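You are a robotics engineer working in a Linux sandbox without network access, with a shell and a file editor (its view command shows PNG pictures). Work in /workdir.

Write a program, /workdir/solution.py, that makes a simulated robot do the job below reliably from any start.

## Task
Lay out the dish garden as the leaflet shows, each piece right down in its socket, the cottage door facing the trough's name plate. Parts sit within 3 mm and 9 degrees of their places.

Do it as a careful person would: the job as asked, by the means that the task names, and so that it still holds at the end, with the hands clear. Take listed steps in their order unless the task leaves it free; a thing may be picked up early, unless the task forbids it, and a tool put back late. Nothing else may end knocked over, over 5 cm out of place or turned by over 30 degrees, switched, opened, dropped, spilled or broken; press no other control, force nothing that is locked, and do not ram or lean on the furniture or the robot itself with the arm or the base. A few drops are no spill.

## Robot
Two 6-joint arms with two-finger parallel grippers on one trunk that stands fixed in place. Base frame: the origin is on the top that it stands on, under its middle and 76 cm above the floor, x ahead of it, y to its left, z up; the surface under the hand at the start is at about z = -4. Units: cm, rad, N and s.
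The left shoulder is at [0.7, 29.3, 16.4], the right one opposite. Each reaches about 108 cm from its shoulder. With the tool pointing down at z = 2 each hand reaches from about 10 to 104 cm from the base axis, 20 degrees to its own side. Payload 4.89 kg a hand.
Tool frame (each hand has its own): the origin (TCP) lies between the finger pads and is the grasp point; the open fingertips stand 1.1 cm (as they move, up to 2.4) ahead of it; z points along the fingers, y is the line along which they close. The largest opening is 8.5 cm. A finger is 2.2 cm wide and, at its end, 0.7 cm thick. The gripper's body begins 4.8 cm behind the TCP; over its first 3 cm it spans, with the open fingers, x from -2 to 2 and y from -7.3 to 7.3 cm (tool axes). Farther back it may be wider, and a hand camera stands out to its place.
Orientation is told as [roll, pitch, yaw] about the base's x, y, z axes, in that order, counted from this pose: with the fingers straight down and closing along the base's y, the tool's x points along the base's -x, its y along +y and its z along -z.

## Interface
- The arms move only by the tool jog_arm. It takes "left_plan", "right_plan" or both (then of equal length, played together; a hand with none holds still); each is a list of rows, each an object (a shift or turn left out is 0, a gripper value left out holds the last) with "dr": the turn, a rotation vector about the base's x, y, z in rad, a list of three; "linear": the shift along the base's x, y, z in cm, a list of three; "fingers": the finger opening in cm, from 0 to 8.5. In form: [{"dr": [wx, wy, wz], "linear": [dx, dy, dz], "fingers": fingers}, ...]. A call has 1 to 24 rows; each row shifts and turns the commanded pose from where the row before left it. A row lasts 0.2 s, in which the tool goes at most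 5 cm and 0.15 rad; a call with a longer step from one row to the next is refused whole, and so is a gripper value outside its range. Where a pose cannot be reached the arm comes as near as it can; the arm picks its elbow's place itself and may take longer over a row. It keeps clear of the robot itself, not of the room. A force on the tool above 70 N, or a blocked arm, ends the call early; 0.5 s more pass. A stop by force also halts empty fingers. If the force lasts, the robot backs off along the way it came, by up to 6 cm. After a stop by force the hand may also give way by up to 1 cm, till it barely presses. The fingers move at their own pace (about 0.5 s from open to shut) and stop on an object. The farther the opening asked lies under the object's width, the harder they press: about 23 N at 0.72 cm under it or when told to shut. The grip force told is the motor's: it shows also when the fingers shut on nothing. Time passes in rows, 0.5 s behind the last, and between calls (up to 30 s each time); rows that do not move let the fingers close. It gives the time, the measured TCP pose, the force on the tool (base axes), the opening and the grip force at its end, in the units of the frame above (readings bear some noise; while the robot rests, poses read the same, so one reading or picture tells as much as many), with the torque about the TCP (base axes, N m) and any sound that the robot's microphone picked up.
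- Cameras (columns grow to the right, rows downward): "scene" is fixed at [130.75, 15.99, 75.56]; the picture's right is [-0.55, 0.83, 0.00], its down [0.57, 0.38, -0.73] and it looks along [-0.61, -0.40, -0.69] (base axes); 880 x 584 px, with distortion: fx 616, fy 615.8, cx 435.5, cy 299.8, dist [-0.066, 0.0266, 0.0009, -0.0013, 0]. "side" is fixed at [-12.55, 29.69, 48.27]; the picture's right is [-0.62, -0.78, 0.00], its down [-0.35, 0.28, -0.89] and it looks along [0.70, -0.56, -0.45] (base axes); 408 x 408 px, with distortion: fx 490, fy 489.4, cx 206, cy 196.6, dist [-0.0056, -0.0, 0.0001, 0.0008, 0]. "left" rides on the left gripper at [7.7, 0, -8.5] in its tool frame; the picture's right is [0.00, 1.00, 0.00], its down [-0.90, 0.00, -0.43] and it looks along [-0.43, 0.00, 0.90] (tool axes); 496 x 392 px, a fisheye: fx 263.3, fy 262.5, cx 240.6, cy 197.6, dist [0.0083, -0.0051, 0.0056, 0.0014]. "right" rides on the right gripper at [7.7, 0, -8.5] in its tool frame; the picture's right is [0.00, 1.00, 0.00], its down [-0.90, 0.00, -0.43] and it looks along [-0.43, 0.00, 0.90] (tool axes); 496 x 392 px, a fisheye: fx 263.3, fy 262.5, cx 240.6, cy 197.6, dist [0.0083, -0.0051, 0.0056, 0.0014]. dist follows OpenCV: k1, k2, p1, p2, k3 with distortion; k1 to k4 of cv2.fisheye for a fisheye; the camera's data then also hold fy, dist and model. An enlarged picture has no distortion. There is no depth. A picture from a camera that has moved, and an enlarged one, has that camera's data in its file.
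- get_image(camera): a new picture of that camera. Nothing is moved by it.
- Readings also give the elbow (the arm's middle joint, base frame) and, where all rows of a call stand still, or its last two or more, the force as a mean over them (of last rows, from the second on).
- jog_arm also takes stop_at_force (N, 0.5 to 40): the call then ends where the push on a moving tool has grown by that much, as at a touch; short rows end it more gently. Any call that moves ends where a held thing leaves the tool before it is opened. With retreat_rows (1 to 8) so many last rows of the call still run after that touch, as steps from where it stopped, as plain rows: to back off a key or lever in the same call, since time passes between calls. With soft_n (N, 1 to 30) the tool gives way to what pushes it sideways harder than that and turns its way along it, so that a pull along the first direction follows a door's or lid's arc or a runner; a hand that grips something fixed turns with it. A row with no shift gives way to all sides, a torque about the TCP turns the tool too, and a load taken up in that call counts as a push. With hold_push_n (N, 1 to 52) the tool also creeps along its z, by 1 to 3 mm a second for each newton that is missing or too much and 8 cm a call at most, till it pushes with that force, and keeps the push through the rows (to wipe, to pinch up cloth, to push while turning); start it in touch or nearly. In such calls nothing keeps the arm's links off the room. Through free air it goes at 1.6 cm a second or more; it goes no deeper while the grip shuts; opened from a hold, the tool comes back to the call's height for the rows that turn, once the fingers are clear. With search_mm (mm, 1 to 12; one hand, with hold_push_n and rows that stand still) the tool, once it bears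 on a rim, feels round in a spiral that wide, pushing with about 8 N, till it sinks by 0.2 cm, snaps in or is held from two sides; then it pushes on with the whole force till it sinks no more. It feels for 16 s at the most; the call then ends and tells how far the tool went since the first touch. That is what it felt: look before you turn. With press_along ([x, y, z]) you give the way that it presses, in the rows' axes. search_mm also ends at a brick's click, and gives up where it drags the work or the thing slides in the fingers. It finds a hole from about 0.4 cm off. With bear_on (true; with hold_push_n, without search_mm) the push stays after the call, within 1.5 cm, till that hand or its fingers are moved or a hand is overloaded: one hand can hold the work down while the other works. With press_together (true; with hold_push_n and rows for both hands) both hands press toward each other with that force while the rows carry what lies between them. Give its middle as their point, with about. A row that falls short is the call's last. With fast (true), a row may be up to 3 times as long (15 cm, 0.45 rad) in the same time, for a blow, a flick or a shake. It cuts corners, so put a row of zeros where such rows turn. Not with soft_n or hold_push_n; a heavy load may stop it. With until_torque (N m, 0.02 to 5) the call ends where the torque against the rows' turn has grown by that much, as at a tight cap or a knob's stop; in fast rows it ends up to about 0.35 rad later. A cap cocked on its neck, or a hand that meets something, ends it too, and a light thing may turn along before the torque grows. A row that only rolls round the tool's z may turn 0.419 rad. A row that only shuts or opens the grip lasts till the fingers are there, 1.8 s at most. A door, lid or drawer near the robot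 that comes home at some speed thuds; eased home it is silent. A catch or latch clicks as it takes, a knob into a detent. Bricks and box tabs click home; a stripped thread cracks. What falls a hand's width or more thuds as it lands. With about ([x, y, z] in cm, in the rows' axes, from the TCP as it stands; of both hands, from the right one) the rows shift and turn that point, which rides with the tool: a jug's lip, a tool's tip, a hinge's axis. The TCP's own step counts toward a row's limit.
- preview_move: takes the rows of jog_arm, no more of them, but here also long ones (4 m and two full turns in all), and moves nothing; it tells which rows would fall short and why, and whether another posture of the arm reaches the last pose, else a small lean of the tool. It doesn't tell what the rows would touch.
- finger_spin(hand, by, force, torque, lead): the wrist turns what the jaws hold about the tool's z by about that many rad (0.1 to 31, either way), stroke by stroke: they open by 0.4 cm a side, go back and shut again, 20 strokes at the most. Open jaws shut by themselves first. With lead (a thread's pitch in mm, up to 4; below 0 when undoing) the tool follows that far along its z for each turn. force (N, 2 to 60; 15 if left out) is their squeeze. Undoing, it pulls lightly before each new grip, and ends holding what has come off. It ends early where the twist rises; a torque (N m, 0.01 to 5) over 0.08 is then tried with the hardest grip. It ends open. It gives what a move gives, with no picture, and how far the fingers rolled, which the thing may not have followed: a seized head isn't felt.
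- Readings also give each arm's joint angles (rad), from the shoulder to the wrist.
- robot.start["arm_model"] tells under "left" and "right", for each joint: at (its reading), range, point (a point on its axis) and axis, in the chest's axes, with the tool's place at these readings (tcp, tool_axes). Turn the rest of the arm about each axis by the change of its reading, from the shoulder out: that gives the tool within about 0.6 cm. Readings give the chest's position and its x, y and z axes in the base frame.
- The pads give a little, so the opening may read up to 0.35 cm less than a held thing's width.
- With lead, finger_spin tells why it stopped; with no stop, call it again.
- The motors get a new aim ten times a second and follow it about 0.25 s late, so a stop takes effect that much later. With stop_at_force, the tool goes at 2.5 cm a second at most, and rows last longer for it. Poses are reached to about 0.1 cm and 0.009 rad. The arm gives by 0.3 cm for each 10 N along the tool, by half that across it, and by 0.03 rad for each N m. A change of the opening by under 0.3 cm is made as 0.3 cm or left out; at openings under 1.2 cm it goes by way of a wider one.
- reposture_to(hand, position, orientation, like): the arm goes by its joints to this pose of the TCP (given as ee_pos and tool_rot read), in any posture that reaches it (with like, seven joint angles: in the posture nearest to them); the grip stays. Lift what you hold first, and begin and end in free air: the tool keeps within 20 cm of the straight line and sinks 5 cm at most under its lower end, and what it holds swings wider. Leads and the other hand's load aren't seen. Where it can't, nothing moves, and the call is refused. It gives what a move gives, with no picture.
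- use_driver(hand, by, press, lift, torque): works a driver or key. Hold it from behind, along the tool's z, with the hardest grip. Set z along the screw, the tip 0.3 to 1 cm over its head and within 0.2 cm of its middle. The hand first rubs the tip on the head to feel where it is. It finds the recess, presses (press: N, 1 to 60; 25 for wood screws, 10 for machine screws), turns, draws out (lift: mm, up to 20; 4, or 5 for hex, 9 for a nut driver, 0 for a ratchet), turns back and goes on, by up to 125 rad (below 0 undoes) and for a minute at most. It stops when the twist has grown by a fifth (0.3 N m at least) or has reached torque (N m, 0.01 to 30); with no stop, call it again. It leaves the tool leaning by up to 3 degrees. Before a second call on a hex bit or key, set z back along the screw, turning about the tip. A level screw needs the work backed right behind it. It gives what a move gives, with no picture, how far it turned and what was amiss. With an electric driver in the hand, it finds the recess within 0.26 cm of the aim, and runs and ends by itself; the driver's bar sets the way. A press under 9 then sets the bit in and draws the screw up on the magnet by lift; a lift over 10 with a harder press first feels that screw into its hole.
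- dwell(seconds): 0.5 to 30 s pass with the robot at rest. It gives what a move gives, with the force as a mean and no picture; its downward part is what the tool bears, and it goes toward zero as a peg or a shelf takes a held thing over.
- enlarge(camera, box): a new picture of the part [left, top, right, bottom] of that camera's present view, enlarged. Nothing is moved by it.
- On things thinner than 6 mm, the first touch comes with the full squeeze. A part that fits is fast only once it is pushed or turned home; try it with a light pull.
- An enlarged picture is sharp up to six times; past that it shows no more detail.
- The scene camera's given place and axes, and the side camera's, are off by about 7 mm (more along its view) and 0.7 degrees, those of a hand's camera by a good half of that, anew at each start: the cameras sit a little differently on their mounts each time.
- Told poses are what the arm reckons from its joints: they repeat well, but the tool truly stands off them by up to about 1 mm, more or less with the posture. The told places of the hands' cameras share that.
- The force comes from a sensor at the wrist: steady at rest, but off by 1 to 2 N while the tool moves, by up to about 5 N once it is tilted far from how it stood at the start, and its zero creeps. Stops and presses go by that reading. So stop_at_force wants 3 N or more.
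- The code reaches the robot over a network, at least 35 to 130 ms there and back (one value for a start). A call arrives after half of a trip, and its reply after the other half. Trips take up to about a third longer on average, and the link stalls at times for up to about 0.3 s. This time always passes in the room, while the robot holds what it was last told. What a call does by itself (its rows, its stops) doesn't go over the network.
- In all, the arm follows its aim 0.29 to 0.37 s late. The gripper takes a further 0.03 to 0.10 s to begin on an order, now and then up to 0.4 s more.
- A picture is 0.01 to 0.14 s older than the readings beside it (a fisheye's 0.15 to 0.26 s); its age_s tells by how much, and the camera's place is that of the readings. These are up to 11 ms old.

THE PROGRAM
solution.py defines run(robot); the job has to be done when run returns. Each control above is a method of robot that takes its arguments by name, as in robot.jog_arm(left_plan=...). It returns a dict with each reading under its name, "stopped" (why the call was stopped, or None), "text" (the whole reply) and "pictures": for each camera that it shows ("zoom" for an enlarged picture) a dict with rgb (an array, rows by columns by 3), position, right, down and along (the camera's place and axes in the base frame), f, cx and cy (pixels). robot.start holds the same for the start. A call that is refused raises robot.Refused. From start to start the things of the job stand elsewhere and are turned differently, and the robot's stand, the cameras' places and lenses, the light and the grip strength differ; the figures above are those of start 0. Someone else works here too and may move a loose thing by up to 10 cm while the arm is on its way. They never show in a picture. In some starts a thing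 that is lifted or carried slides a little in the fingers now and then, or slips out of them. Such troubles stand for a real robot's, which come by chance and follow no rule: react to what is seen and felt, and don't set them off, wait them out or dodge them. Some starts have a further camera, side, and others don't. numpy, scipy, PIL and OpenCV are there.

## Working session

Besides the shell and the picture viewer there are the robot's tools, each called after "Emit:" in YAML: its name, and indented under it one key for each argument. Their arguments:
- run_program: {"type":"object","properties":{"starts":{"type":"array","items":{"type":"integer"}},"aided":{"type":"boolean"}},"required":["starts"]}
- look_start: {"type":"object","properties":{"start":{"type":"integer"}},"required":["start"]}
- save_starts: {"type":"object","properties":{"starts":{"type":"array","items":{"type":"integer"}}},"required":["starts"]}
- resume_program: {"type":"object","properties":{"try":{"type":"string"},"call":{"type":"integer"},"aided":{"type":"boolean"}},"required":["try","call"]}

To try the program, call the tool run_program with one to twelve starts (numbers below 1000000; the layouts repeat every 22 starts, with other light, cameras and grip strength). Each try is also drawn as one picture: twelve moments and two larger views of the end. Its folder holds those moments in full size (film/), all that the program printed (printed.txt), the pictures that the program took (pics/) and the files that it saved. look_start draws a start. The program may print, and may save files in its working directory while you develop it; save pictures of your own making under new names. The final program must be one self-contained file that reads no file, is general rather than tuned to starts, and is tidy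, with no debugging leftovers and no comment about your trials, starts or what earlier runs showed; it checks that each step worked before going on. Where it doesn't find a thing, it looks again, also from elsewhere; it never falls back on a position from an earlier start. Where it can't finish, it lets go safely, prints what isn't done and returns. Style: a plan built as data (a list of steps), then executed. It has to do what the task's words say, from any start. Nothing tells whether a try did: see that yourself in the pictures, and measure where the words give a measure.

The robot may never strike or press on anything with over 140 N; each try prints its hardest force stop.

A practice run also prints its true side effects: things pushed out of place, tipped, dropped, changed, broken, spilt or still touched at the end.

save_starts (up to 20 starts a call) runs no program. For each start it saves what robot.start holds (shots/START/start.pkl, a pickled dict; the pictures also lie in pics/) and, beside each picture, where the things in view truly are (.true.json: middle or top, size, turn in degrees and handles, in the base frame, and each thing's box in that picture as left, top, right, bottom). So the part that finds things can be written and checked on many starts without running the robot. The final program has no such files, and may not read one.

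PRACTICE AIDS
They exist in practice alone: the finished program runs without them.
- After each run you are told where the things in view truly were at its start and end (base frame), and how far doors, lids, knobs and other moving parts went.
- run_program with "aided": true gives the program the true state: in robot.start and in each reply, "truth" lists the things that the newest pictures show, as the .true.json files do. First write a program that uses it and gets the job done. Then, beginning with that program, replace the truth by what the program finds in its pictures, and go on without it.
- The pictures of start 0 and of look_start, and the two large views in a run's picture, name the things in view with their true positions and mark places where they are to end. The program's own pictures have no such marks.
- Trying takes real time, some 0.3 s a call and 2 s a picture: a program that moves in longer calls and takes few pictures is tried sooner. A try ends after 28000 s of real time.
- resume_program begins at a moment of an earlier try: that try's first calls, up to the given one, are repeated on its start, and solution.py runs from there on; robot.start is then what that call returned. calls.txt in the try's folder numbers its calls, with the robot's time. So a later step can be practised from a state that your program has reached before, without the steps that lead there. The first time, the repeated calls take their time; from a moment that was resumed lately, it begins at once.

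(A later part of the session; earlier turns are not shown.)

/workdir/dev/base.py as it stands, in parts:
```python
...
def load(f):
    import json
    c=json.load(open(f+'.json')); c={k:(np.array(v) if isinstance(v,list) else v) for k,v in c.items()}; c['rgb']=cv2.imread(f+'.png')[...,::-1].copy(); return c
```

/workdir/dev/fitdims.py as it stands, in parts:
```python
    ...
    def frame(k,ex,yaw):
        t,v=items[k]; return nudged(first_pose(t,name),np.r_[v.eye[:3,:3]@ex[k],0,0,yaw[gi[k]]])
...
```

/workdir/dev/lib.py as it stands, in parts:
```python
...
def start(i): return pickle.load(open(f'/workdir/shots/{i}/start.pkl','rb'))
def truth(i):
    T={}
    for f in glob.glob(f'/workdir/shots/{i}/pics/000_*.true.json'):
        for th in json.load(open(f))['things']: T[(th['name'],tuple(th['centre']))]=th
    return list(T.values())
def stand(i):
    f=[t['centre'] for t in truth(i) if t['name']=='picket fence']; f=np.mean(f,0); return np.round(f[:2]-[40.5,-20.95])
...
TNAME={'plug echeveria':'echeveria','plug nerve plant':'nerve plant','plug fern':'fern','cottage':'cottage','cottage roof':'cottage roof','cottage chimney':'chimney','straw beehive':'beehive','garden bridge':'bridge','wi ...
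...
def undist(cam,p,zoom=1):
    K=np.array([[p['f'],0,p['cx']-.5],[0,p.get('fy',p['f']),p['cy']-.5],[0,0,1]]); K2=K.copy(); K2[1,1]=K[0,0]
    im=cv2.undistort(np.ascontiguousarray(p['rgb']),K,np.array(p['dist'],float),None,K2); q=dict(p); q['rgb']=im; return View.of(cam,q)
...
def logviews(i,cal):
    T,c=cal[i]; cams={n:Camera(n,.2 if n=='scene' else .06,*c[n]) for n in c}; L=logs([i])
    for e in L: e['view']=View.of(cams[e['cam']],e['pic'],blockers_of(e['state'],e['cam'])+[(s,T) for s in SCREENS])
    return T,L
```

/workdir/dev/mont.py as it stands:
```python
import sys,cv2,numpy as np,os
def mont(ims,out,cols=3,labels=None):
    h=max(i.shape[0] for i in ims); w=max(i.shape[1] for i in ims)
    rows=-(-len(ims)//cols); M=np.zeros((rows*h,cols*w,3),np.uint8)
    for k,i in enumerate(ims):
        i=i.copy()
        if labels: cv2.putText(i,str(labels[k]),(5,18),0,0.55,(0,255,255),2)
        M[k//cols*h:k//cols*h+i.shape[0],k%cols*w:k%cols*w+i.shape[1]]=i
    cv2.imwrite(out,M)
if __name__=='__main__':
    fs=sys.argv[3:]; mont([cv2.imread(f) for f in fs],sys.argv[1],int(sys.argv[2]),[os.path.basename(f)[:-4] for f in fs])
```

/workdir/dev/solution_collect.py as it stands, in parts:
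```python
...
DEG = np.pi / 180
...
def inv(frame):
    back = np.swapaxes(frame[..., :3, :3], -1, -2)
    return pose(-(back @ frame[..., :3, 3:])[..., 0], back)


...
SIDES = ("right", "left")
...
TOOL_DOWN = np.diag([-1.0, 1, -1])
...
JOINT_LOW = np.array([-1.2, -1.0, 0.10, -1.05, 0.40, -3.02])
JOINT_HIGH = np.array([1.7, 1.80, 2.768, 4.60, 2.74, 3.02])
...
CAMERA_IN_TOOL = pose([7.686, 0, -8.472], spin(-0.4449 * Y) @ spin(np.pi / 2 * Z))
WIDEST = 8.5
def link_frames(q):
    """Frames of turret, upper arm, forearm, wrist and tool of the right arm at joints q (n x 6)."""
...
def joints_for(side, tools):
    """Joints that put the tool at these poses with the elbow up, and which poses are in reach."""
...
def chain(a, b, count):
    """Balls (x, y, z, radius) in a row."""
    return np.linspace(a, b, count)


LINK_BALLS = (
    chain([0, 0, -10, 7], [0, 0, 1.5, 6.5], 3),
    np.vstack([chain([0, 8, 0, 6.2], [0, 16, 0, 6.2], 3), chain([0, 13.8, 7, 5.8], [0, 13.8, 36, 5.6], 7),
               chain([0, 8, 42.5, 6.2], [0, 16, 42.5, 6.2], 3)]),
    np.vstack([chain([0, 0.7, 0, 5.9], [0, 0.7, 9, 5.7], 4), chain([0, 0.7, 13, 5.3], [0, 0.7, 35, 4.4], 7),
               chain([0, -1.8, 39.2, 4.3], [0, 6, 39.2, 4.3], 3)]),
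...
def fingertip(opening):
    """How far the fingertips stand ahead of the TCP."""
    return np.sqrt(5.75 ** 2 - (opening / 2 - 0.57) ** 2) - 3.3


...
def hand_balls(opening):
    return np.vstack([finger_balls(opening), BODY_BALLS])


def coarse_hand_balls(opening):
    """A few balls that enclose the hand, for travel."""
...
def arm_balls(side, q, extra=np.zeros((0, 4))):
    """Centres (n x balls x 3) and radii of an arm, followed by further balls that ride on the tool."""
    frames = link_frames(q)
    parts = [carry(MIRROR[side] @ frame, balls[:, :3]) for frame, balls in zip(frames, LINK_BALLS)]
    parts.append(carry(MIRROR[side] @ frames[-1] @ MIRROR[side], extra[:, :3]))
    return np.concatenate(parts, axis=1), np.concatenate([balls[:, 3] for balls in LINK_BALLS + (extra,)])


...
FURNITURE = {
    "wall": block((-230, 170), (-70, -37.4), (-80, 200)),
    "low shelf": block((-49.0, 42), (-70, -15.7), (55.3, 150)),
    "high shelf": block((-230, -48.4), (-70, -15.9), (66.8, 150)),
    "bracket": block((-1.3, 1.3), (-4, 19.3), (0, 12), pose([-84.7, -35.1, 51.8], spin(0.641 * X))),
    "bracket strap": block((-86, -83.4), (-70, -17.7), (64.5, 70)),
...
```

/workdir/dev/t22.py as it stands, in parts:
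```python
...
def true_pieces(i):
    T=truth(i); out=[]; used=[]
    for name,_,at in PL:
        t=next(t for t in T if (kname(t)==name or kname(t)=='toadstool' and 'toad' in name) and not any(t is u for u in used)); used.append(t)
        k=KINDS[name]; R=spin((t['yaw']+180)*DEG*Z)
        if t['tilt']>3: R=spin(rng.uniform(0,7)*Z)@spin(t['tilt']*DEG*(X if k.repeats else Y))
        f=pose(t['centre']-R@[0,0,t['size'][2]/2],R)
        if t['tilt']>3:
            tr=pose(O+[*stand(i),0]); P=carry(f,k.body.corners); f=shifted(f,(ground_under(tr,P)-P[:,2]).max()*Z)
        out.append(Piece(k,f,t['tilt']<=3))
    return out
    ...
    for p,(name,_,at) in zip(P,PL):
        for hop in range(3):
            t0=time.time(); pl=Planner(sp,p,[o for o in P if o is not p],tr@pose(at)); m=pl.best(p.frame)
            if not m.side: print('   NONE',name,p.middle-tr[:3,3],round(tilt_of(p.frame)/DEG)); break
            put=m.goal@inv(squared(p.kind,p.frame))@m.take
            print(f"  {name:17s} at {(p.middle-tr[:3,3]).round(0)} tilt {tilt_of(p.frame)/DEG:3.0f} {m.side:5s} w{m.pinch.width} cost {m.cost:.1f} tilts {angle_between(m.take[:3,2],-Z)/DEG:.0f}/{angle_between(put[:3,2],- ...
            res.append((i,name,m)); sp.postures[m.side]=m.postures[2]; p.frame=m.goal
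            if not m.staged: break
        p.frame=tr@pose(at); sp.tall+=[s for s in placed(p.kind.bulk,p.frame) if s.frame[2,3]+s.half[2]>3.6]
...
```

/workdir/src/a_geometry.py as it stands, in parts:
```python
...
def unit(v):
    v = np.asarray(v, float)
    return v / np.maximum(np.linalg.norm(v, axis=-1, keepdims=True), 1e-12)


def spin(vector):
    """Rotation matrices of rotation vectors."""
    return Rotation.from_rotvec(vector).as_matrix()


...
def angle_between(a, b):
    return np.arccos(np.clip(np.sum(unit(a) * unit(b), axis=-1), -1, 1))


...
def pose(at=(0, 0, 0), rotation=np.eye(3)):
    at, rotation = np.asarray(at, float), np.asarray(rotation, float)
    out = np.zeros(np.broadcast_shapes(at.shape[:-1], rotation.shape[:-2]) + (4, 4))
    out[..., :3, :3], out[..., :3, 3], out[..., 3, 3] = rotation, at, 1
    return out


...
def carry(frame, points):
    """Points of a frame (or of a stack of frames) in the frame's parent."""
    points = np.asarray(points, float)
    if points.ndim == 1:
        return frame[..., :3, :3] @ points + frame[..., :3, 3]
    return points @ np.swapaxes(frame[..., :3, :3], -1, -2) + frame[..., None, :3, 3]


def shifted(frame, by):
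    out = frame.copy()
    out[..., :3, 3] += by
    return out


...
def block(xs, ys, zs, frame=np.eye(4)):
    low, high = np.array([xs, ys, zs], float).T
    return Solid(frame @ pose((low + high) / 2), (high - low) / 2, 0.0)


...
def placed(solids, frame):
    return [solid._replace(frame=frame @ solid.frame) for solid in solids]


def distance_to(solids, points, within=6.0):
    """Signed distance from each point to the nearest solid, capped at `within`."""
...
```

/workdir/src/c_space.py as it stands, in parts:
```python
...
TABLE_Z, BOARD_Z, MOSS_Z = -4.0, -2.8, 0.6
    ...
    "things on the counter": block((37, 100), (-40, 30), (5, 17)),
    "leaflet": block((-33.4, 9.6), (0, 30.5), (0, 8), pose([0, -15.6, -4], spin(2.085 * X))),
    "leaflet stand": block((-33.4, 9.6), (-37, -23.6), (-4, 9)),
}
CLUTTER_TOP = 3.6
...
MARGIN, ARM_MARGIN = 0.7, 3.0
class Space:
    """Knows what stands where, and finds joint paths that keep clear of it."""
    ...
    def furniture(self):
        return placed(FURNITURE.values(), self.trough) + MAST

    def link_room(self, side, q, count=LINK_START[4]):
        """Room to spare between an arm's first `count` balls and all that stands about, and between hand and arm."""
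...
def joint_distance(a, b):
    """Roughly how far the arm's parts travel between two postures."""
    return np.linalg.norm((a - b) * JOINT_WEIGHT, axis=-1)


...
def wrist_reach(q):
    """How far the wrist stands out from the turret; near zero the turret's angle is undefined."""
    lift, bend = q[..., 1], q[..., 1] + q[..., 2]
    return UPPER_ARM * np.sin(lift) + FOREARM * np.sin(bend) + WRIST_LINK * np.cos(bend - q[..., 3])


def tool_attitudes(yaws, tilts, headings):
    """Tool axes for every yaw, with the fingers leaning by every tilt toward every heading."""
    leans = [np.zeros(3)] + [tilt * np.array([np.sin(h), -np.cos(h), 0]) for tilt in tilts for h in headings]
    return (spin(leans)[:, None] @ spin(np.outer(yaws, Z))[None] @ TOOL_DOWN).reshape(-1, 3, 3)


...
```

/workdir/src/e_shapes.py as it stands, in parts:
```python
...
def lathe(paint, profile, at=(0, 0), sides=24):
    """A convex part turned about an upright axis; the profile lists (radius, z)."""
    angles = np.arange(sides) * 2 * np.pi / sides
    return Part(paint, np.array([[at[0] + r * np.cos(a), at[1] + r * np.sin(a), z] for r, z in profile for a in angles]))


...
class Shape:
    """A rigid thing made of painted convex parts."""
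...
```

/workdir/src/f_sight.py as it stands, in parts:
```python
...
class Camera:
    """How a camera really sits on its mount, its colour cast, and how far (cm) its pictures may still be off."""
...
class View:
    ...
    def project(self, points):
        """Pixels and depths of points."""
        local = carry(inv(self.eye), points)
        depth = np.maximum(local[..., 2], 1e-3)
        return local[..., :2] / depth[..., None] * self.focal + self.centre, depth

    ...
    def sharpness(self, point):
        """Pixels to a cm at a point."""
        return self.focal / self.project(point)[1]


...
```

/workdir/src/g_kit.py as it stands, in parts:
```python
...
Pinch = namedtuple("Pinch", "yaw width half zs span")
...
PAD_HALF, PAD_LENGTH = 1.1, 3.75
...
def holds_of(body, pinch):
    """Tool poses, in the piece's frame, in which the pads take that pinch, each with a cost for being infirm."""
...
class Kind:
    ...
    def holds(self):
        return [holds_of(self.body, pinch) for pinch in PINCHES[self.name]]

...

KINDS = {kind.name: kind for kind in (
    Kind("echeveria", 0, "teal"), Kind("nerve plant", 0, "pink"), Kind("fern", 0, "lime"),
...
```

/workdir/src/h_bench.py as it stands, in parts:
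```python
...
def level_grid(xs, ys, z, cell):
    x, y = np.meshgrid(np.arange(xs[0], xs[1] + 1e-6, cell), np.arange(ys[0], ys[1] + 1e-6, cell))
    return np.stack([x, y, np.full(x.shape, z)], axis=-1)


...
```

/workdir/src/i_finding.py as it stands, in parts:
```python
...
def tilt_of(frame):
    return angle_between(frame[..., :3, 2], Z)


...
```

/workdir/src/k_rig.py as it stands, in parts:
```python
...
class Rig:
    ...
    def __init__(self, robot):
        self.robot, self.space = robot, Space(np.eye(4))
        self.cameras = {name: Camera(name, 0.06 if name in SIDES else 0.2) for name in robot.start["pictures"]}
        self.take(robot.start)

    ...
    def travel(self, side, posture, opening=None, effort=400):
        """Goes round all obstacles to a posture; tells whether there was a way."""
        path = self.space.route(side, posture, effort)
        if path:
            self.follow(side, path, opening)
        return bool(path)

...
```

```bash
cd /workdir; cat > dev/t24.py <<'EOF'
exec(open('/workdir/dev/t22.py').read().split("if __name__")[0])
# which tool attitudes can the right arm have at a spot, and what limits them
def table(i,at):
    tr=pose(O+[*stand(i),0]); sp=Space(tr); sp.riding['right']=coarse_hand_balls(4); P=carry(tr,at); print('layout',i,at,P)
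    names=list(FURNITURE); 
    for tilt in(0,10,20,30,40,50,60,70):
        row=''
        for h in range(-120,121,20):
            best=None
            for cam in(0,180):
                R=spin(h*DEG*Z)@spin(-tilt*DEG*Y)@spin(cam*DEG*Z)@TOOL_DOWN
                s=''
                for dz in(0,9):
                    q,ok=joints_for('right',pose(P+[0,0,dz],R))
                    if not ok[0]: s+='.' if q[0,2]<0.11 else 'j'; continue
                    c,r=arm_balls('right',q,coarse_hand_balls(4))
                    g=[(distance_to(placed([FURNITURE[n]],tr),c[:,3:],12)-r[3:]).min() for n in names]
                    s+='#' if min(g)>MARGIN else '+' if min(g)>0 else names[int(np.argmin(g))][0].upper() if names[int(np.argmin(g))]!='leaflet' else 'F'
                row+=s+' '
            row+='| '
        print(f'{tilt:3}',row)
print('    '+''.join(f'{h:<8}' for h in range(-120,121,20)))
table(2,[25.7,-17.3,-2]); table(0,[23,-21,-2.5]); table(0,[14.4,-18.6,-2.5]); table(19,[28.8,-9.1,-2.5]); table(11,[29.3,6.5,-2.5]); table(3,[26.4,19.7,-2.5])
EOF
python dev/t24.py
```

```text
    -120    -100    -80     -60     -40     -20     0       20      40      60      80      100     120     
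layout 2 [25.7, -17.3, -2] [105.5  -36.58  -2.  ]
  0 .. .. | .. .. | .. .. | .. .. | .. .. | .. .. | .. .. | .. .. | .. .. | .. .. | .. .. | .. .. | .. .. | 
 10 .. .. | .. .. | .. .. | .. .. | .. .. | .. .. | .. .. | .. .. | .. .. | .. .. | .. .. | .. .. | .. .. | 
 20 .. .. | .. .. | .. .. | .. .. | .. .. | .. .. | F. j. | F. F. | .. .. | .. .. | .. .. | .. .. | .. .. | 
 30 .. .. | .. .. | .. .. | .. .. | F# F# | FF FF | FF jj | FF FF | FW FW | .. .. | .. .. | .. .. | .. .. | 
 40 .. .. | .. .. | .. .. | .. .. | F# F# | FF FF | FF jj | FF FF | FW FW | W. W. | .. .. | .. .. | .. .. | 
 50 .. .. | .. .. | .. .. | .. .. | F# F# | FF FF | FF jj | FF FF | WW WW | WW WW | .. .. | .. .. | .. .. | 
 60 .. .. | .. .. | .. .. | .. .. | FF FF | FF FF | LF jj | LF LF | WW WW | WW WW | .. .. | .. .. | .. .. | 
 70 .. .. | .. .. | .. .. | .. .. | FF FF | FF FF | LF jj | FF FF | WW WW | WW WW | .. .. | .. .. | .. .. | 
layout 0 [23, -21, -2.5] [102.8  -40.27  -2.5 ]
  0 .. .. | .. .. | .. .. | .. .. | .. .. | .. .. | .. .. | .. .. | .. .. | .. .. | .. .. | .. .. | .. .. | 
 10 .. .. | .. .. | .. .. | .. .. | .. .. | .. .. | .. .. | .. .. | .. .. | .. .. | .. .. | .. .. | .. .. | 
 20 .. .. | .. .. | .. .. | .. .. | FF FF | FF FF | FW FW | FW FW | FW FW | .. .. | .. .. | .. .. | .. .. | 
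 30 .. .. | .. .. | .. .. | F# F# | FF FF | FF FF | FF jj | FW FW | WW WW | WW WW | .. .. | .. .. | .. .. | 
 40 .. .. | .. .. | .. .. | F# F# | FF FF | FF FF | FF jj | FW FW | WW WW | WW WW | .. .. | .. .. | .. .. | 
 50 .. .. | .. .. | .. .. | F# F# | FF FF | FF FF | FF jj | FW FW | WW WW | WW WW | .. .. | .. .. | .. .. | 
 60 .. .. | .. .. | .. .. | F# F# | FF FF | LF LF | LF jj | LW LW | WW WW | WW WW | .. .. | .. .. | .. .. | 
 70 .. .. | .. .. | .. .. | .F .F | FF FF | FL jj | LF jj | WW WW | WW WW | jj jj | .. .. | .. .. | .. .. | 
layout 0 [14.4, -18.6, -2.5] [ 94.2  -37.88  -2.5 ]
  0 F+ FF | F+ F+ | F+ F+ | F+ F+ | F+ F+ | F+ F+ | F+ jj | F+ F+ | F+ F+ | FF F+ | F+ F+ | F+ F+ | F+ F+ | 
 10 F# F# | F# F# | F# F# | F# F# | F+ F+ | F+ F+ | F+ jj | FW FW | FW FW | FW FW | FW FW | FW FW | FW FW | 
 20 .. .. | F# F# | F# F# | F# F# | F+ F+ | FF FF | FF jj | FW FW | FW FW | FW FW | WW WW | WW WW | .. .. | 
 30 .. .. | F. F. | F# F# | F# F# | F+ F+ | FF FF | FF jj | FW FW | FW FW | WW WW | WW WW | WW WW | .. .. | 
 40 .. .. | .. .. | F# F# | F# F# | F+ F+ | FF FF | FF jj | FF FF | WW WW | WW WW | WW WW | W. W. | .. .. | 
 50 .. .. | .. .. | F# F# | F# F# | FF FF | LF LF | FF jj | FF FF | WW WW | WW WW | WW WW | .. .. | .. .. | 
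 60 .. .. | .. .. | F# F# | F# F# | FF FF | FF FF | LF jj | LF LF | WW WW | WW WW | WW WW | .. .. | .. .. | 
 70 .. .. | .. .. | jj jj | F# F# | FF FF | FF jj | LF jj | FF FF | WW WW | jj jj | jj jj | .. .. | .. .. | 
layout 19 [28.8, -9.1, -2.5] [108.6  -28.38  -2.5 ]
  0 .. .. | .. .. | .. .. | .. .. | .. .. | .. .. | .. .. | .. .. | .. .. | .. .. | .. .. | .. .. | .. .. | 
 10 .. .. | .. .. | .. .. | .. .. | .. .. | .. .. | .. .. | .. .. | .. .. | .. .. | .. .. | .. .. | .. .. | 
 20 .. .. | .. .. | .. .. | .. .. | .. .. | .. .. | .. .. | .. .. | .. .. | .. .. | .. .. | .. .. | .. .. | 
 30 .. .. | .. .. | .. .. | .. .. | .. .. | .. .. | .. .. | .. .. | .. .. | .. .. | .. .. | .. .. | .. .. | 
 40 .. .. | .. .. | .. .. | .. .. | .. .. | F# F# | FF jj | FF FF | FF FF | .. .. | .. .. | .. .. | .. .. | 
 50 .. .. | .. .. | .. .. | .. .. | .. .. | F# F# | FF jj | FF FF | FF FF | .. .. | .. .. | .. .. | .. .. | 
 60 .. .. | .. .. | .. .. | .. .. | .. .. | F# F# | FF jj | LF LF | FF FF | .. .. | .. .. | .. .. | .. .. | 
 70 .. .. | .. .. | .. .. | .. .. | .. .. | .F .F | FF jj | LF LF | LF LF | .. .. | .. .. | .. .. | .. .. | 
layout 11 [29.3, 6.5, -2.5] [109.1  -12.77  -2.5 ]
  0 .. .. | .. .. | .. .. | .. .. | .. .. | .. .. | .. .. | .. .. | .. .. | .. .. | .. .. | .. .. | .. .. | 
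 10 .. .. | .. .. | .. .. | .. .. | .. .. | .. .. | .. .. | .. .. | .. .. | .. .. | .. .. | .. .. | .. .. | 
 20 .. .. | .. .. | .. .. | .. .. | .. .. | .. .. | .. .. | .. .. | .. .. | .. .. | .. .. | .. .. | .. .. | 
 30 .. .. | .. .. | .. .. | .. .. | .. .. | .. .. | .. .. | .. .. | .. .. | .. .. | .. .. | .. .. | .. .. | 
 40 .. .. | .. .. | .. .. | .. .. | .. .. | .. .. | .. .. | .. .. | .. .. | .. .. | .. .. | .. .. | .. .. | 
 50 .. .. | .. .. | .. .. | .. .. | .. .. | .. .. | .. .. | .# .# | .. .. | .. .. | .. .. | .. .. | .. .. | 
 60 .. .. | .. .. | .. .. | .. .. | .. .. | .. .. | .# .j | F# F# | .. .. | .. .. | .. .. | .. .. | .. .. | 
 70 .. .. | .. .. | .. .. | .. .. | .. .. | .. .. | .. .. | .F .j | .. .. | .. .. | .. .. | .. .. | .. .. | 
layout 3 [26.4, 19.7, -2.5] [101.2   -4.57  -2.5 ]
  0 .. .. | .. .. | .. .. | .. .. | .. .. | .. .. | .. .. | .. .. | .. .. | .. .. | .. .. | .. .. | .. .. | 
 10 .. .. | .. .. | .. .. | .. .. | .. .. | .. .. | .. .. | .. .. | .. .. | .. .. | .. .. | .. .. | .. .. | 
 20 .. .. | .. .. | .. .. | .. .. | .. .. | .. .. | .. .. | .. .. | .. .. | .. .. | .. .. | .. .. | .. .. | 
 30 .. .. | .. .. | .. .. | .. .. | .. .. | .. .. | #. #. | ## jj | ## ## | .. .. | .. .. | .. .. | .. .. | 
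 40 .. .. | .. .. | .. .. | .. .. | .. .. | .. .. | ## ## | ## jj | ## ## | ## ## | .. .. | .. .. | .. .. | 
 50 .. .. | .. .. | .. .. | .. .. | .. .. | ## ## | ## ## | ## jj | ## ## | ## ## | .. .. | .. .. | .. .. | 
 60 .. .. | .. .. | .. .. | .. .. | .. .. | .# .# | ## ## | ## jj | ## ## | +# +# | .. .. | .. .. | .. .. | 
 70 .. .. | .. .. | .. .. | .. .. | .. .. | .. .. | ## jj | ## jj | ## ## | F# F# | .. .. | .. .. | .. .. | 
```

```bash
cd /workdir; cat > dev/t25.py <<'EOF'
exec(open('/workdir/dev/lib.py').read())
for i in range(40):
    for t in truth(i):
        if t['name'] not in TNAME and 'toad' not in t['name']: print(i,t,np.array(t['centre'])-O-[*stand(i),0])
s=start(0)
for j in s['arm_model']['right']['joints'] if isinstance(s['arm_model']['right'],dict) and 'joints' in s['arm_model']['right'] else [s['arm_model']['right']]: print(j)
CAPS=(chain([0,0,-10,6],[0,0,2,6],3),
 np.vstack([chain([0,3.8,0,6],[0,15.8,0,6],4),chain([0,13.8,0,5],[0,13.8,40,5],14)]),
 np.vstack([chain([0,2.7,0,5.5],[0,14.7,0,5.5],4),chain([0,.7,1,3.8],[0,.7,39,3.8],16),chain([0,-1.3,39.2,4],[0,12.7,39.2,4],6)]),
 np.vstack([chain([-1,0,0,4],[11,0,0,4],5)]),chain([0,0,-26.2,4],[0,0,-14.2,4],6))
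A=tool_attitudes([np.pi/2,-np.pi/2,0.4,np.pi-.4],np.arange(5,76,2.5)*DEG,np.arange(-130,60,4)*DEG)
def room(tr,q,B):
    fr=link_frames(q); c=np.concatenate([carry(f,b[:,:3]) for f,b in zip(fr,B)],1); r=np.concatenate([b[:,3] for b in B])
    return (distance_to(placed(FURNITURE.values(),tr),c[:,3:],12)-r[3:]).min(1)
for i in range(22):
    tr=pose(O+[*stand(i),0])
    for t in truth(i):
        p=np.array(t['centre'])-tr[:3,3]
        if p[0]>10 and p[1]<-5 or p[0]>27:
            P=np.array(t['centre']); P[2]=max(t['foot_top_z'][0],-4)+1.6 if t['tilt']<20 else P[2]
            tools=pose(P-1.9*A[:,:,2],A); q,ok=joints_for('right',tools); ok&=joints_for('right',shifted(tools,5*Z))[1]
            if not ok.any(): print(i,t['name'],p,'unreachable'); continue
            a,b=room(tr,q[ok],LINK_BALLS),room(tr,q[ok],CAPS); k=a.argmax(); z=A[ok][k][:,2]
            if a.max()<3: print(i,stand(i),t['name'],t['tilt'],p,f'model {a.max():.1f} capsules {b.max():.1f} tilt {np.arccos(-z[2])/DEG:.0f} heading {np.arctan2(z[1],z[0])/DEG:.0f}',q[ok][k])
EOF
python dev/t25.py
```

```text
4 {'name': 'dish garden leaflet', 'centre': [62.5, -49.9, 9.3], 'size': [42.0, 19.3, 26.5], 'yaw': -180.0, 'tilt': 0, 'foot_top_z': [-4.0, 22.5], 'box': [-54, 62, 64, 350]} [-12.3  -25.62   9.3 ]
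{'at': [0.08814, -0.6463, 0.0, 2.20854, 1.56259, 1.57115, 0.08849], 'range': [[-2.96706, 2.96706], [-1.65806, 1.95477], [0.0, 0.0], [0.03491, 2.86234], [-1.15192, 4.76475], [-2.96706, 2.96706], [-3.05433, 3.05433]], 'point': [[6.0, -42.0, 0.0], [4.78, -28.25, 0.0], [4.78, -28.25, 0.0], [-19.56, -43.56, 33.93], [19.49, -40.1, 34.27], [18.37, -27.45, 34.27], [28.34, -26.58, 24.27]], 'axis': [[0.0, 0.0, 1.0], [-0.0881, 0.9961, 0.0], [0.0, 0.0, 0.0], [-0.0881, 0.9961, 0.0], [0.0881, -0.9961, 0.0], [-0.9961, -0.0881, -0.0003], [0.0003, -0.0003, -1.0]], 'slides': [False, False, False, False, False, False, False], 'tcp': [28.34, -26.58, 10.07], 'tool_axes': [[-1.0, 0.0002, -0.0003], [0.0002, 1.0, -0.0003], [0.0003, -0.0003, -1.0]]}
0 [0. 0.] plug fern 85 [ 22.9  -21.02  -2.5 ] model 0.2 capsules 1.0 tilt 50 heading -66 [ 0.07  1.5   0.31  2.19  2.38 -1.66]
2 [0. 0.] straw beehive 0 [ 25.7  -17.33  -2.  ] model 1.0 capsules 1.7 tilt 45 heading -54 [ 0.08  1.53  0.21  2.22  2.22 -1.66]
6 [0. 0.] lantern firebox 0 [ 29.5  -14.83  -2.8 ] model -1.3 capsules -0.5 tilt 42 heading -34 [ 0.05  1.58  0.11  2.33  1.99 -1.66]
11 [0. 0.] plug nerve plant 87 [ 23.3  -19.73  -2.5 ] model 1.3 capsules 2.1 tilt 50 heading -66 [ 0.09  1.55  0.18  2.11  2.38 -1.64]
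13 [-5. -5.] plug nerve plant 0 [ 25.6  -21.52  -1.5 ] model 2.6 capsules 3.3 tilt 55 heading -78 [ 0.04  1.53  0.24  2.01  2.51 -1.65]
18 [-5. -5.] straw beehive 0 [ 28.   -19.73  -2.  ] model 2.8 capsules 3.5 tilt 50 heading -70 [ 0.04  1.55  0.19  2.09  2.39 -1.69]
19 [0. 0.] plug fern 0 [ 25.6  -19.93  -1.1 ] model -0.4 capsules 0.4 tilt 47 heading -58 [ 0.06  1.59  0.11  2.18  2.28 -1.69]
19 [0. 0.] lantern firebox 0 [28.8  -9.12 -2.8 ] model 2.5 capsules 3.6 tilt 43 heading -30 [ 0.1   1.55  0.19  2.38  1.98 -1.6 ]
```

```bash
cd /workdir; cat > dev/t26.py <<'EOF'
exec(open('/workdir/dev/lib.py').read())
cal=pickle.load(open('dev/cal3.pkl','rb')); ims=[]
for i in (0,17,3):
    T,L=logviews(i,cal); c=cal[i][1]
    vs=[undist(Camera('scene',.2,*c['scene']),start(i)['pictures']['scene'])]
    if 'side' in start(i)['pictures']: pass
    F=T@pose([0,-15.6,-4],spin(2.085*X)); C=carry(F,[[8.7,0,0],[8.7,30.5,0],[-33.3,30.5,0],[-33.3,0,0]])
    cand=[e['view'] for e in L if e['cam']!='scene' and e['view'].holds(e['view'].project(C[1])[0])]
    for v in vs+cand[:2]:
        im=v.rgb[...,::-1].copy(); px=v.project(C)[0]; u=px[1]; k=4
        P=np.array([carry(F,[8.7+a,30.5+b,0]) for a,b in((0,-8),(0,0),(-8,0))]); px=v.project(P)[0]
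        h=50; M=np.array([[k,0,-(u[0]-h)*k],[0,k,-(u[1]-h)*k]],float); im=cv2.warpAffine(im,M,(2*h*k,2*h*k),flags=cv2.INTER_CUBIC)
        cv2.polylines(im,[np.int32((px-u+h)*k)],False,(0,255,0),1,cv2.LINE_AA); cv2.putText(im,f'{i} {v.camera.name} {v.sharpness(C[1]):.1f}',(5,20),0,.6,(0,255,255),2); ims.append(im)
print(len(ims)); ims+=[ims[0]*0]*3
cv2.imwrite('v/a.png',np.vstack([np.hstack(ims[k:k+3]) for k in range(0,len(ims)-3,3)]))
EOF
python dev/t26.py
```

```text
3
```

View /workdir/v/a.png

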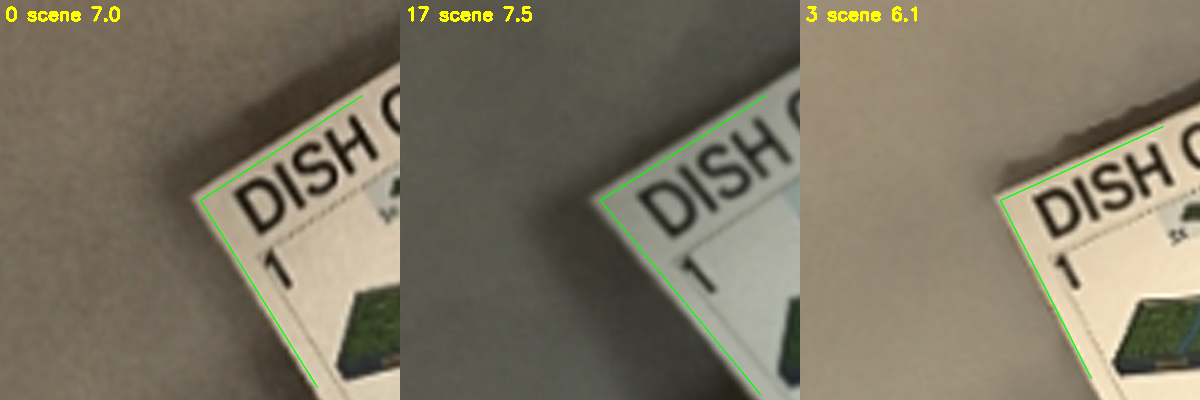

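```bash
cd /workdir; python - <<'EOF'
p='src/c_space.py'; s=open(p).read()
s=s.replace('block((-33.4, 9.6), (0, 30.5), (0, 8), pose([0, -15.6, -4], spin(2.085 * X)))','block((-33.3, 8.8), (0, 30.5), (0, 8), pose([0, -15.9, -4], spin(2.085 * X)))')
s=s.replace('"leaflet stand": block((-33.4, 9.6), (-37, -23.6), (-4, 9))','"leaflet stand": block((-33.3, 8.8), (-37, -23.6), (-4, 9))')
open(p,'w').write(s)
EOF
cat > src/j_moves.py <<'EOF'
# ---------------------------------------------------------------- choosing how to take a piece and where to put it

# `take` is the tool's pose at the piece, `put` its pose where the piece is set down. A move's `purpose` is
# to seat the piece, to stage it on the open table for a better hold, or to fetch it there by any pinch.
Move = namedtuple("Move", "cost side pinch take put postures purpose")
NO_MOVE = Move(np.inf, *[None] * 6)
Reach = namedtuple("Reach", "costs low high")
STAGE_AIMS = [(-14, 25), (-30, 26), (2, 25)]
GOOD_MOVE, STAGING_COST, FETCHING_COST = 4.0, 1.5, 5.0


def ceiling_at(space, point):
    """The height above which a hand or its load is free to travel near a point."""
    tops = [solid.frame[2, 3] + np.abs(solid.frame[2, :3]) @ solid.half for solid in space.tall
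            if np.linalg.norm((solid.frame[:3, 3] - point)[:2]) < 8]
    return max([CLUTTER_TOP] + tops) + MARGIN + 0.2


def raised(space, tools, balls):
    """Tool poses lifted straight up, till these balls that ride on the tool are free to travel."""
    lowest = (carry(tools, balls[:, :3])[..., 2] - balls[:, 3]).min(-1)
    ceiling = ceiling_at(space, tools.reshape(-1, 4, 4)[0, :3, 3])
    return shifted(tools, np.maximum(ceiling - lowest, 2.0)[..., None] * Z)


def squared(kind, frame):
    """The frame of a round piece turned about its own axis so that its y is level."""
    if kind.repeats or tilt_of(frame) < 0.01:
        return frame
    return frame @ pose(rotation=spin(np.arctan2(frame[2, 1], frame[2, 0]) * Z))


def shortfall(room, least, enough):
    """A cost that is 0 from `enough` on, grows to 1 at `least`, and is infinite below."""
    return np.where(room < least, np.inf, np.clip((enough - room) / (enough - least), 0, 1))


def cheapest(moves):
    return min([NO_MOVE, *moves], key=lambda move: move.cost)


class Planner:
    """Weighs all holds of both hands on a kind of piece, at poses where it is or might be put."""

    def __init__(self, space, kind, others):
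        self.space, self.kind, self.others = space, kind, others
        self.ground = placed(BENCH, space.trough)
        self.things = space.furniture() + [
            solid for other in others for drop in (0, 1.5) for solid in placed(other.kind.bulk, shifted(other.frame, -drop * Z))]
        self.known = {}

    def reaches(self, frame):
        """For each pinch and hand, the cost and the joints of every hold in every like position of the piece."""
        key = frame.tobytes()
        if key not in self.known:
            self.known[key] = [self._reach(frame, holds) for holds in self.kind.holds]
        return self.known[key]

    def _reach(self, frame, holds):
        tools = (frame @ self.kind.same @ holds.tools[:, None]).reshape(-1, 4, 4)
        middle, pinch = carry(frame, self.kind.body.middle), holds.pinch
        tilts = angle_between(tools[:, :3, 2], -Z)
        sight = unit(carry(tools, CAMERA_IN_TOOL[:3, 3]) - middle)
        costs = np.where(tilts < 75 * DEG, 0.4 * tilts ** 2 + 0.25 * sight[:, 2] ** 2 + np.abs(tools[:, 2, 1]), np.inf)
        high = raised(self.space, tools, coarse_hand_balls(pinch.span))
        clear = ceiling_at(self.space, middle) - carry(frame, self.kind.shape.corners)[:, 2].min()
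        high[:, 2, 3] = np.maximum(high[:, 2, 3], tools[:, 2, 3] + clear)
        joints = {side: self._joints(side, tools, high, np.isfinite(costs)) for side in SIDES}
        costs[np.isnan(joints["left"][0, :, 0]) & np.isnan(joints["right"][0, :, 0])] = np.inf
        corners = np.array([[x, sign * (pinch.width / 2 + y), fingertip(pinch.width), 0]
                            for x in (-PAD_HALF, PAD_HALF) for y in (0, 0.6) for sign in (-1, 1)])
        hand = np.vstack([hand_balls(pinch.span), LINK_BALLS[4]])
        for solids, balls, least, enough in ((self.ground, corners, 0.12, 0.4), (self.ground, hand, 0.12, 0.4),
                                             (self.things, hand, 0.25, 1.2)):
            live = np.flatnonzero(np.isfinite(costs))
            solids = [solid for solid in solids if distance_to([solid], middle, 30.0) < 30]
            gaps = distance_to(solids, carry(tools[live], balls[:, :3]), 6.0) - balls[:, 3]
            costs[live] += 0.5 * shortfall(gaps.min(1), least, enough)
        shape = (len(holds.tools), len(self.kind.same))
        return {side: Reach((costs + self._arm_costs(side, q, np.isfinite(costs))).reshape(shape),
                            *np.nan_to_num(q).reshape(2, *shape, 6)) for side, q in joints.items()}

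    @staticmethod
    def _joints(side, low, high, wanted):
        """The joints at the low and the high poses; not a number where the arm can't go from one to the other."""
        joints = np.full((2, len(low), 6), np.nan)
        (below, low_ok), (above, high_ok) = joints_for(side, low[wanted]), joints_for(side, high[wanted])
        good = low_ok & high_ok & (joint_distance(below, above) < 50) & (np.minimum(wrist_reach(below), wrist_reach(above)) > 9)
        joints[:, np.flatnonzero(wanted)[good]] = below[good], above[good]
        return joints

    def _arm_costs(self, side, joints, wanted):
        costs = np.where(wanted & np.isfinite(joints[0, :, 0]), 0, np.inf)
        for postures, least in zip(joints, (-MARGIN, 0)):
            live = np.flatnonzero(np.isfinite(costs))
            if len(live):
                q = postures[live]
                room = self.space.link_room(side, q)
                costs[live] += (0.2 * shortfall(room, least, 3.0) + 1.5 * np.maximum(-room, 0)
                                + 0.3 * shortfall(np.minimum(q - JOINT_LOW, JOINT_HIGH - q).min(1), 0, 0.25))
        return costs

    def hop(self, start, end, purpose):
        """The cheapest move of the piece from one pose to another."""
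        moves, same = [], self.kind.same
        for holds, here, there in zip(self.kind.holds, self.reaches(start), self.reaches(end)):
            for side in SIDES:
                first, second, rows = here[side], there[side], np.arange(len(holds.tools))
                taking = first.costs + joint_distance(first.high, self.space.postures[side]) / 300
                i = taking.argmin(1)
                leaving = second.costs + joint_distance(second.high, first.high[rows, i][:, None]) / 300
                j = leaving.argmin(1)
                costs = holds.costs + taking[rows, i] + leaving[rows, j]
                k = costs.argmin()
                postures = np.array([first.high[k, i[k]], first.low[k, i[k]], second.high[k, j[k]], second.low[k, j[k]]])
                moves.append(Move(costs[k], side, holds.pinch, start @ same[i[k]] @ holds.tools[k],
                                  end @ same[j[k]] @ holds.tools[k], postures, purpose))
        return cheapest(moves)

    @cached_property
    def stage_spots(self):
        """Free spots on the open table, where a piece can be set down to be taken anew."""
        offsets = level_grid((-6, 6), (-2, 8), 0, 2.0).reshape(-1, 3)
        grids = [carry(self.space.trough, offsets + [*aim, TABLE_Z]) for aim in STAGE_AIMS]
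        return [grid[np.argmax(distance_to(self.things, grid + 1.5 * Z, 8.0) - 0.05 * np.linalg.norm(offsets, axis=1))]
                for grid in grids]

    def stagings(self, spot, upright):
        """Poses in which the piece stands, or lies, at a spot."""
        if upright:
            turns = spin(np.outer(np.arange(0, 180, 45) * DEG if self.kind.repeats else [0], Z))
        else:
            sides = spin(np.pi / 2 * Y) @ spin(np.outer([0, np.pi / 2] if self.kind.repeats in (1, 2) else [0], Z))
            turns = (spin(np.outer(np.arange(0, 360, 45) * DEG, Z))[:, None] @ sides).reshape(-1, 3, 3)
        return [pose(spot - (self.kind.body.corners @ turn[2]).min() * Z, turn) for turn in turns]

    def way(self, start, goal, lying=True):
        """The first move of the cheapest way to the goal, by way of lying and standing on the open table if need be."""
        best = self.hop(start, goal, "seat")
        for upright in (True, False)[:1 + lying]:
            for spot in self.stage_spots:
                if best.cost < (GOOD_MOVE if best.purpose == "seat" else 2 * GOOD_MOVE + STAGING_COST):
                    return best
                for stage in self.stagings(spot, upright):
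                    move = self.hop(start, stage, "stage")
                    if move.cost < best.cost:
                        onward = self.hop(stage, goal, "seat") if upright else self.way(stage, goal, False)
                        best = cheapest([best, move._replace(cost=move.cost + STAGING_COST + onward.cost)])
        return best

    def fetch(self, frame):
        """A move that pinches the piece from any side, however it lies, and takes it to the open table."""
        corners = carry(frame, self.kind.body.corners)
        middle = np.array([*carry(frame, self.kind.body.middle)[:2], corners[:, 2].min()])
        spread = np.linalg.norm(carry(frame, self.kind.shape.corners)[:, :2] - middle[:2], axis=1).max()
        lump = Lump(np.ptp(self.kind.body.corners, axis=0).min(), np.ptp(corners[:, 2]), min(2 * spread + 0.6, WIDEST))
        planner = Planner(self.space, lump, self.others)
        move = cheapest(planner.hop(pose(middle, spin(turn * DEG * Z)), pose(self.stage_spots[0]), "fetch") for turn in (0, 5, 10))
        return move._replace(cost=move.cost + FETCHING_COST + GOOD_MOVE)

    def best(self, frame, goal):
        move = self.way(squared(self.kind, frame), goal)
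        for turn in (5, 10) * (not self.kind.repeats and tilt_of(frame) < 0.1):
            if move.cost > 2 * GOOD_MOVE + STAGING_COST:
                move = cheapest([move, self.way(frame @ pose(rotation=spin(turn * DEG * Z)), goal, False)])
        return move if move.side else self.fetch(frame)
EOF
python - <<'EOF'
p='/workdir/src/g_kit.py'; s=open(p).read()
s=s.replace('''KINDS = {kind.name''','''class Lump:
    """Stands in for a piece that is to be pinched just anyhow, between level jaws."""

    def __init__(self, width, height, span):
        self.shape = self.body = Shape([lathe("wood", [(width / 2, 0), (width / 2, height)])])
        self.same = pose(rotation=spin(np.outer(np.arange(0, 360, 15) * DEG, Z)))
        self.holds = [holds_of(self.body, Pinch(0, width, 0, (0.35 * height, 0.55 * height), span))]


KINDS = {kind.name''')
open(p,'w').write(s)
p='/workdir/dev/t22.py'; s=open(p).read()
s=s.replace("T=truth(i); out=[]","T=truth(i); T=T if len([t for t in T if 'leaflet' not in t['name']])==16 else T+truth(i+22); T=[t for t in T if 'leaflet' not in t['name']]; out=[]")
s=s.replace("pl=Planner(sp,p,[o for o in P if o is not p],tr@pose(at)); m=pl.best(p.frame)","pl=Planner(sp,p.kind,[o for o in P if o is not p]); m=pl.best(p.frame,tr@pose(at))")
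s=s.replace("put=m.goal@inv(squared(p.kind,p.frame))@m.take","put=m.put; goal=m.put@inv(m.take)@p.frame; staged=m.purpose!='seat'")
s=s.replace("{'STAGED %s %.0f'%((m.goal[:3,3]-tr[:3,3]).round(0),tilt_of(m.goal)/DEG) if m.staged else ''}","{'STAGED %s %s %.0f'%(m.purpose,(goal[:3,3]-tr[:3,3]).round(0),tilt_of(goal)/DEG) if staged else ''} room {sp.link_room(m.side,m.postures).min():.1f}")
s=s.replace("p.frame=m.goal\n            if not m.staged","p.frame=goal\n            if not staged").replace('range(3)','range(4)')
open(p,'w').write(s)
EOF
rm dev/moves_*; (python dev/t22.py 0 1 2 3 4 5 6 7 8 9 10 > dev/o1.txt &  python dev/t22.py 11 12 13 14 15 16 17 18 19 20 21 > dev/o2.txt; wait); grep -h -E "layout|NONE|STAGED|room -" dev/o1.txt dev/o2.txt
```

```text
layout 0
layout 11Traceback (most recent call last):
  File "/workdir/dev/t22.py", line 24, in <module>
    t0=time.time(); pl=Planner(sp,p.kind,[o for o in P if o is not p]); m=pl.best(p.frame,tr@pose(at))
                                                                          ~~~~~~~^^^^^^^^^^^^^^^^^^^^^
  File "/workdir/src/j_moves.py", line 163, in best
    for turn in (5, 10) * (not self.kind.repeats and tilt_of(frame) < 0.1):
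                ~~~~~~~~^~~~~~~~~~~~~~~~~~~~~~~~~~~~~~~~~~~~~~~~~~~~~~~~~~
TypeError: can't multiply sequence by non-int of type 'numpy.bool'
Traceback (most recent call last):
  File "/workdir/dev/t22.py", line 24, in <module>
    t0=time.time(); pl=Planner(sp,p.kind,[o for o in P if o is not p]); m=pl.best(p.frame,tr@pose(at))
                                                                          ~~~~~~~^^^^^^^^^^^^^^^^^^^^^
  File "/workdir/src/j_moves.py", line 163, in best
    for turn in (5, 10) * (not self.kind.repeats and tilt_of(frame) < 0.1):
                ~~~~~~~~^~~~~~~~~~~~~~~~~~~~~~~~~~~~~~~~~~~~~~~~~~~~~~~~~~
TypeError: can't multiply sequence by non-int of type 'numpy.bool'
```

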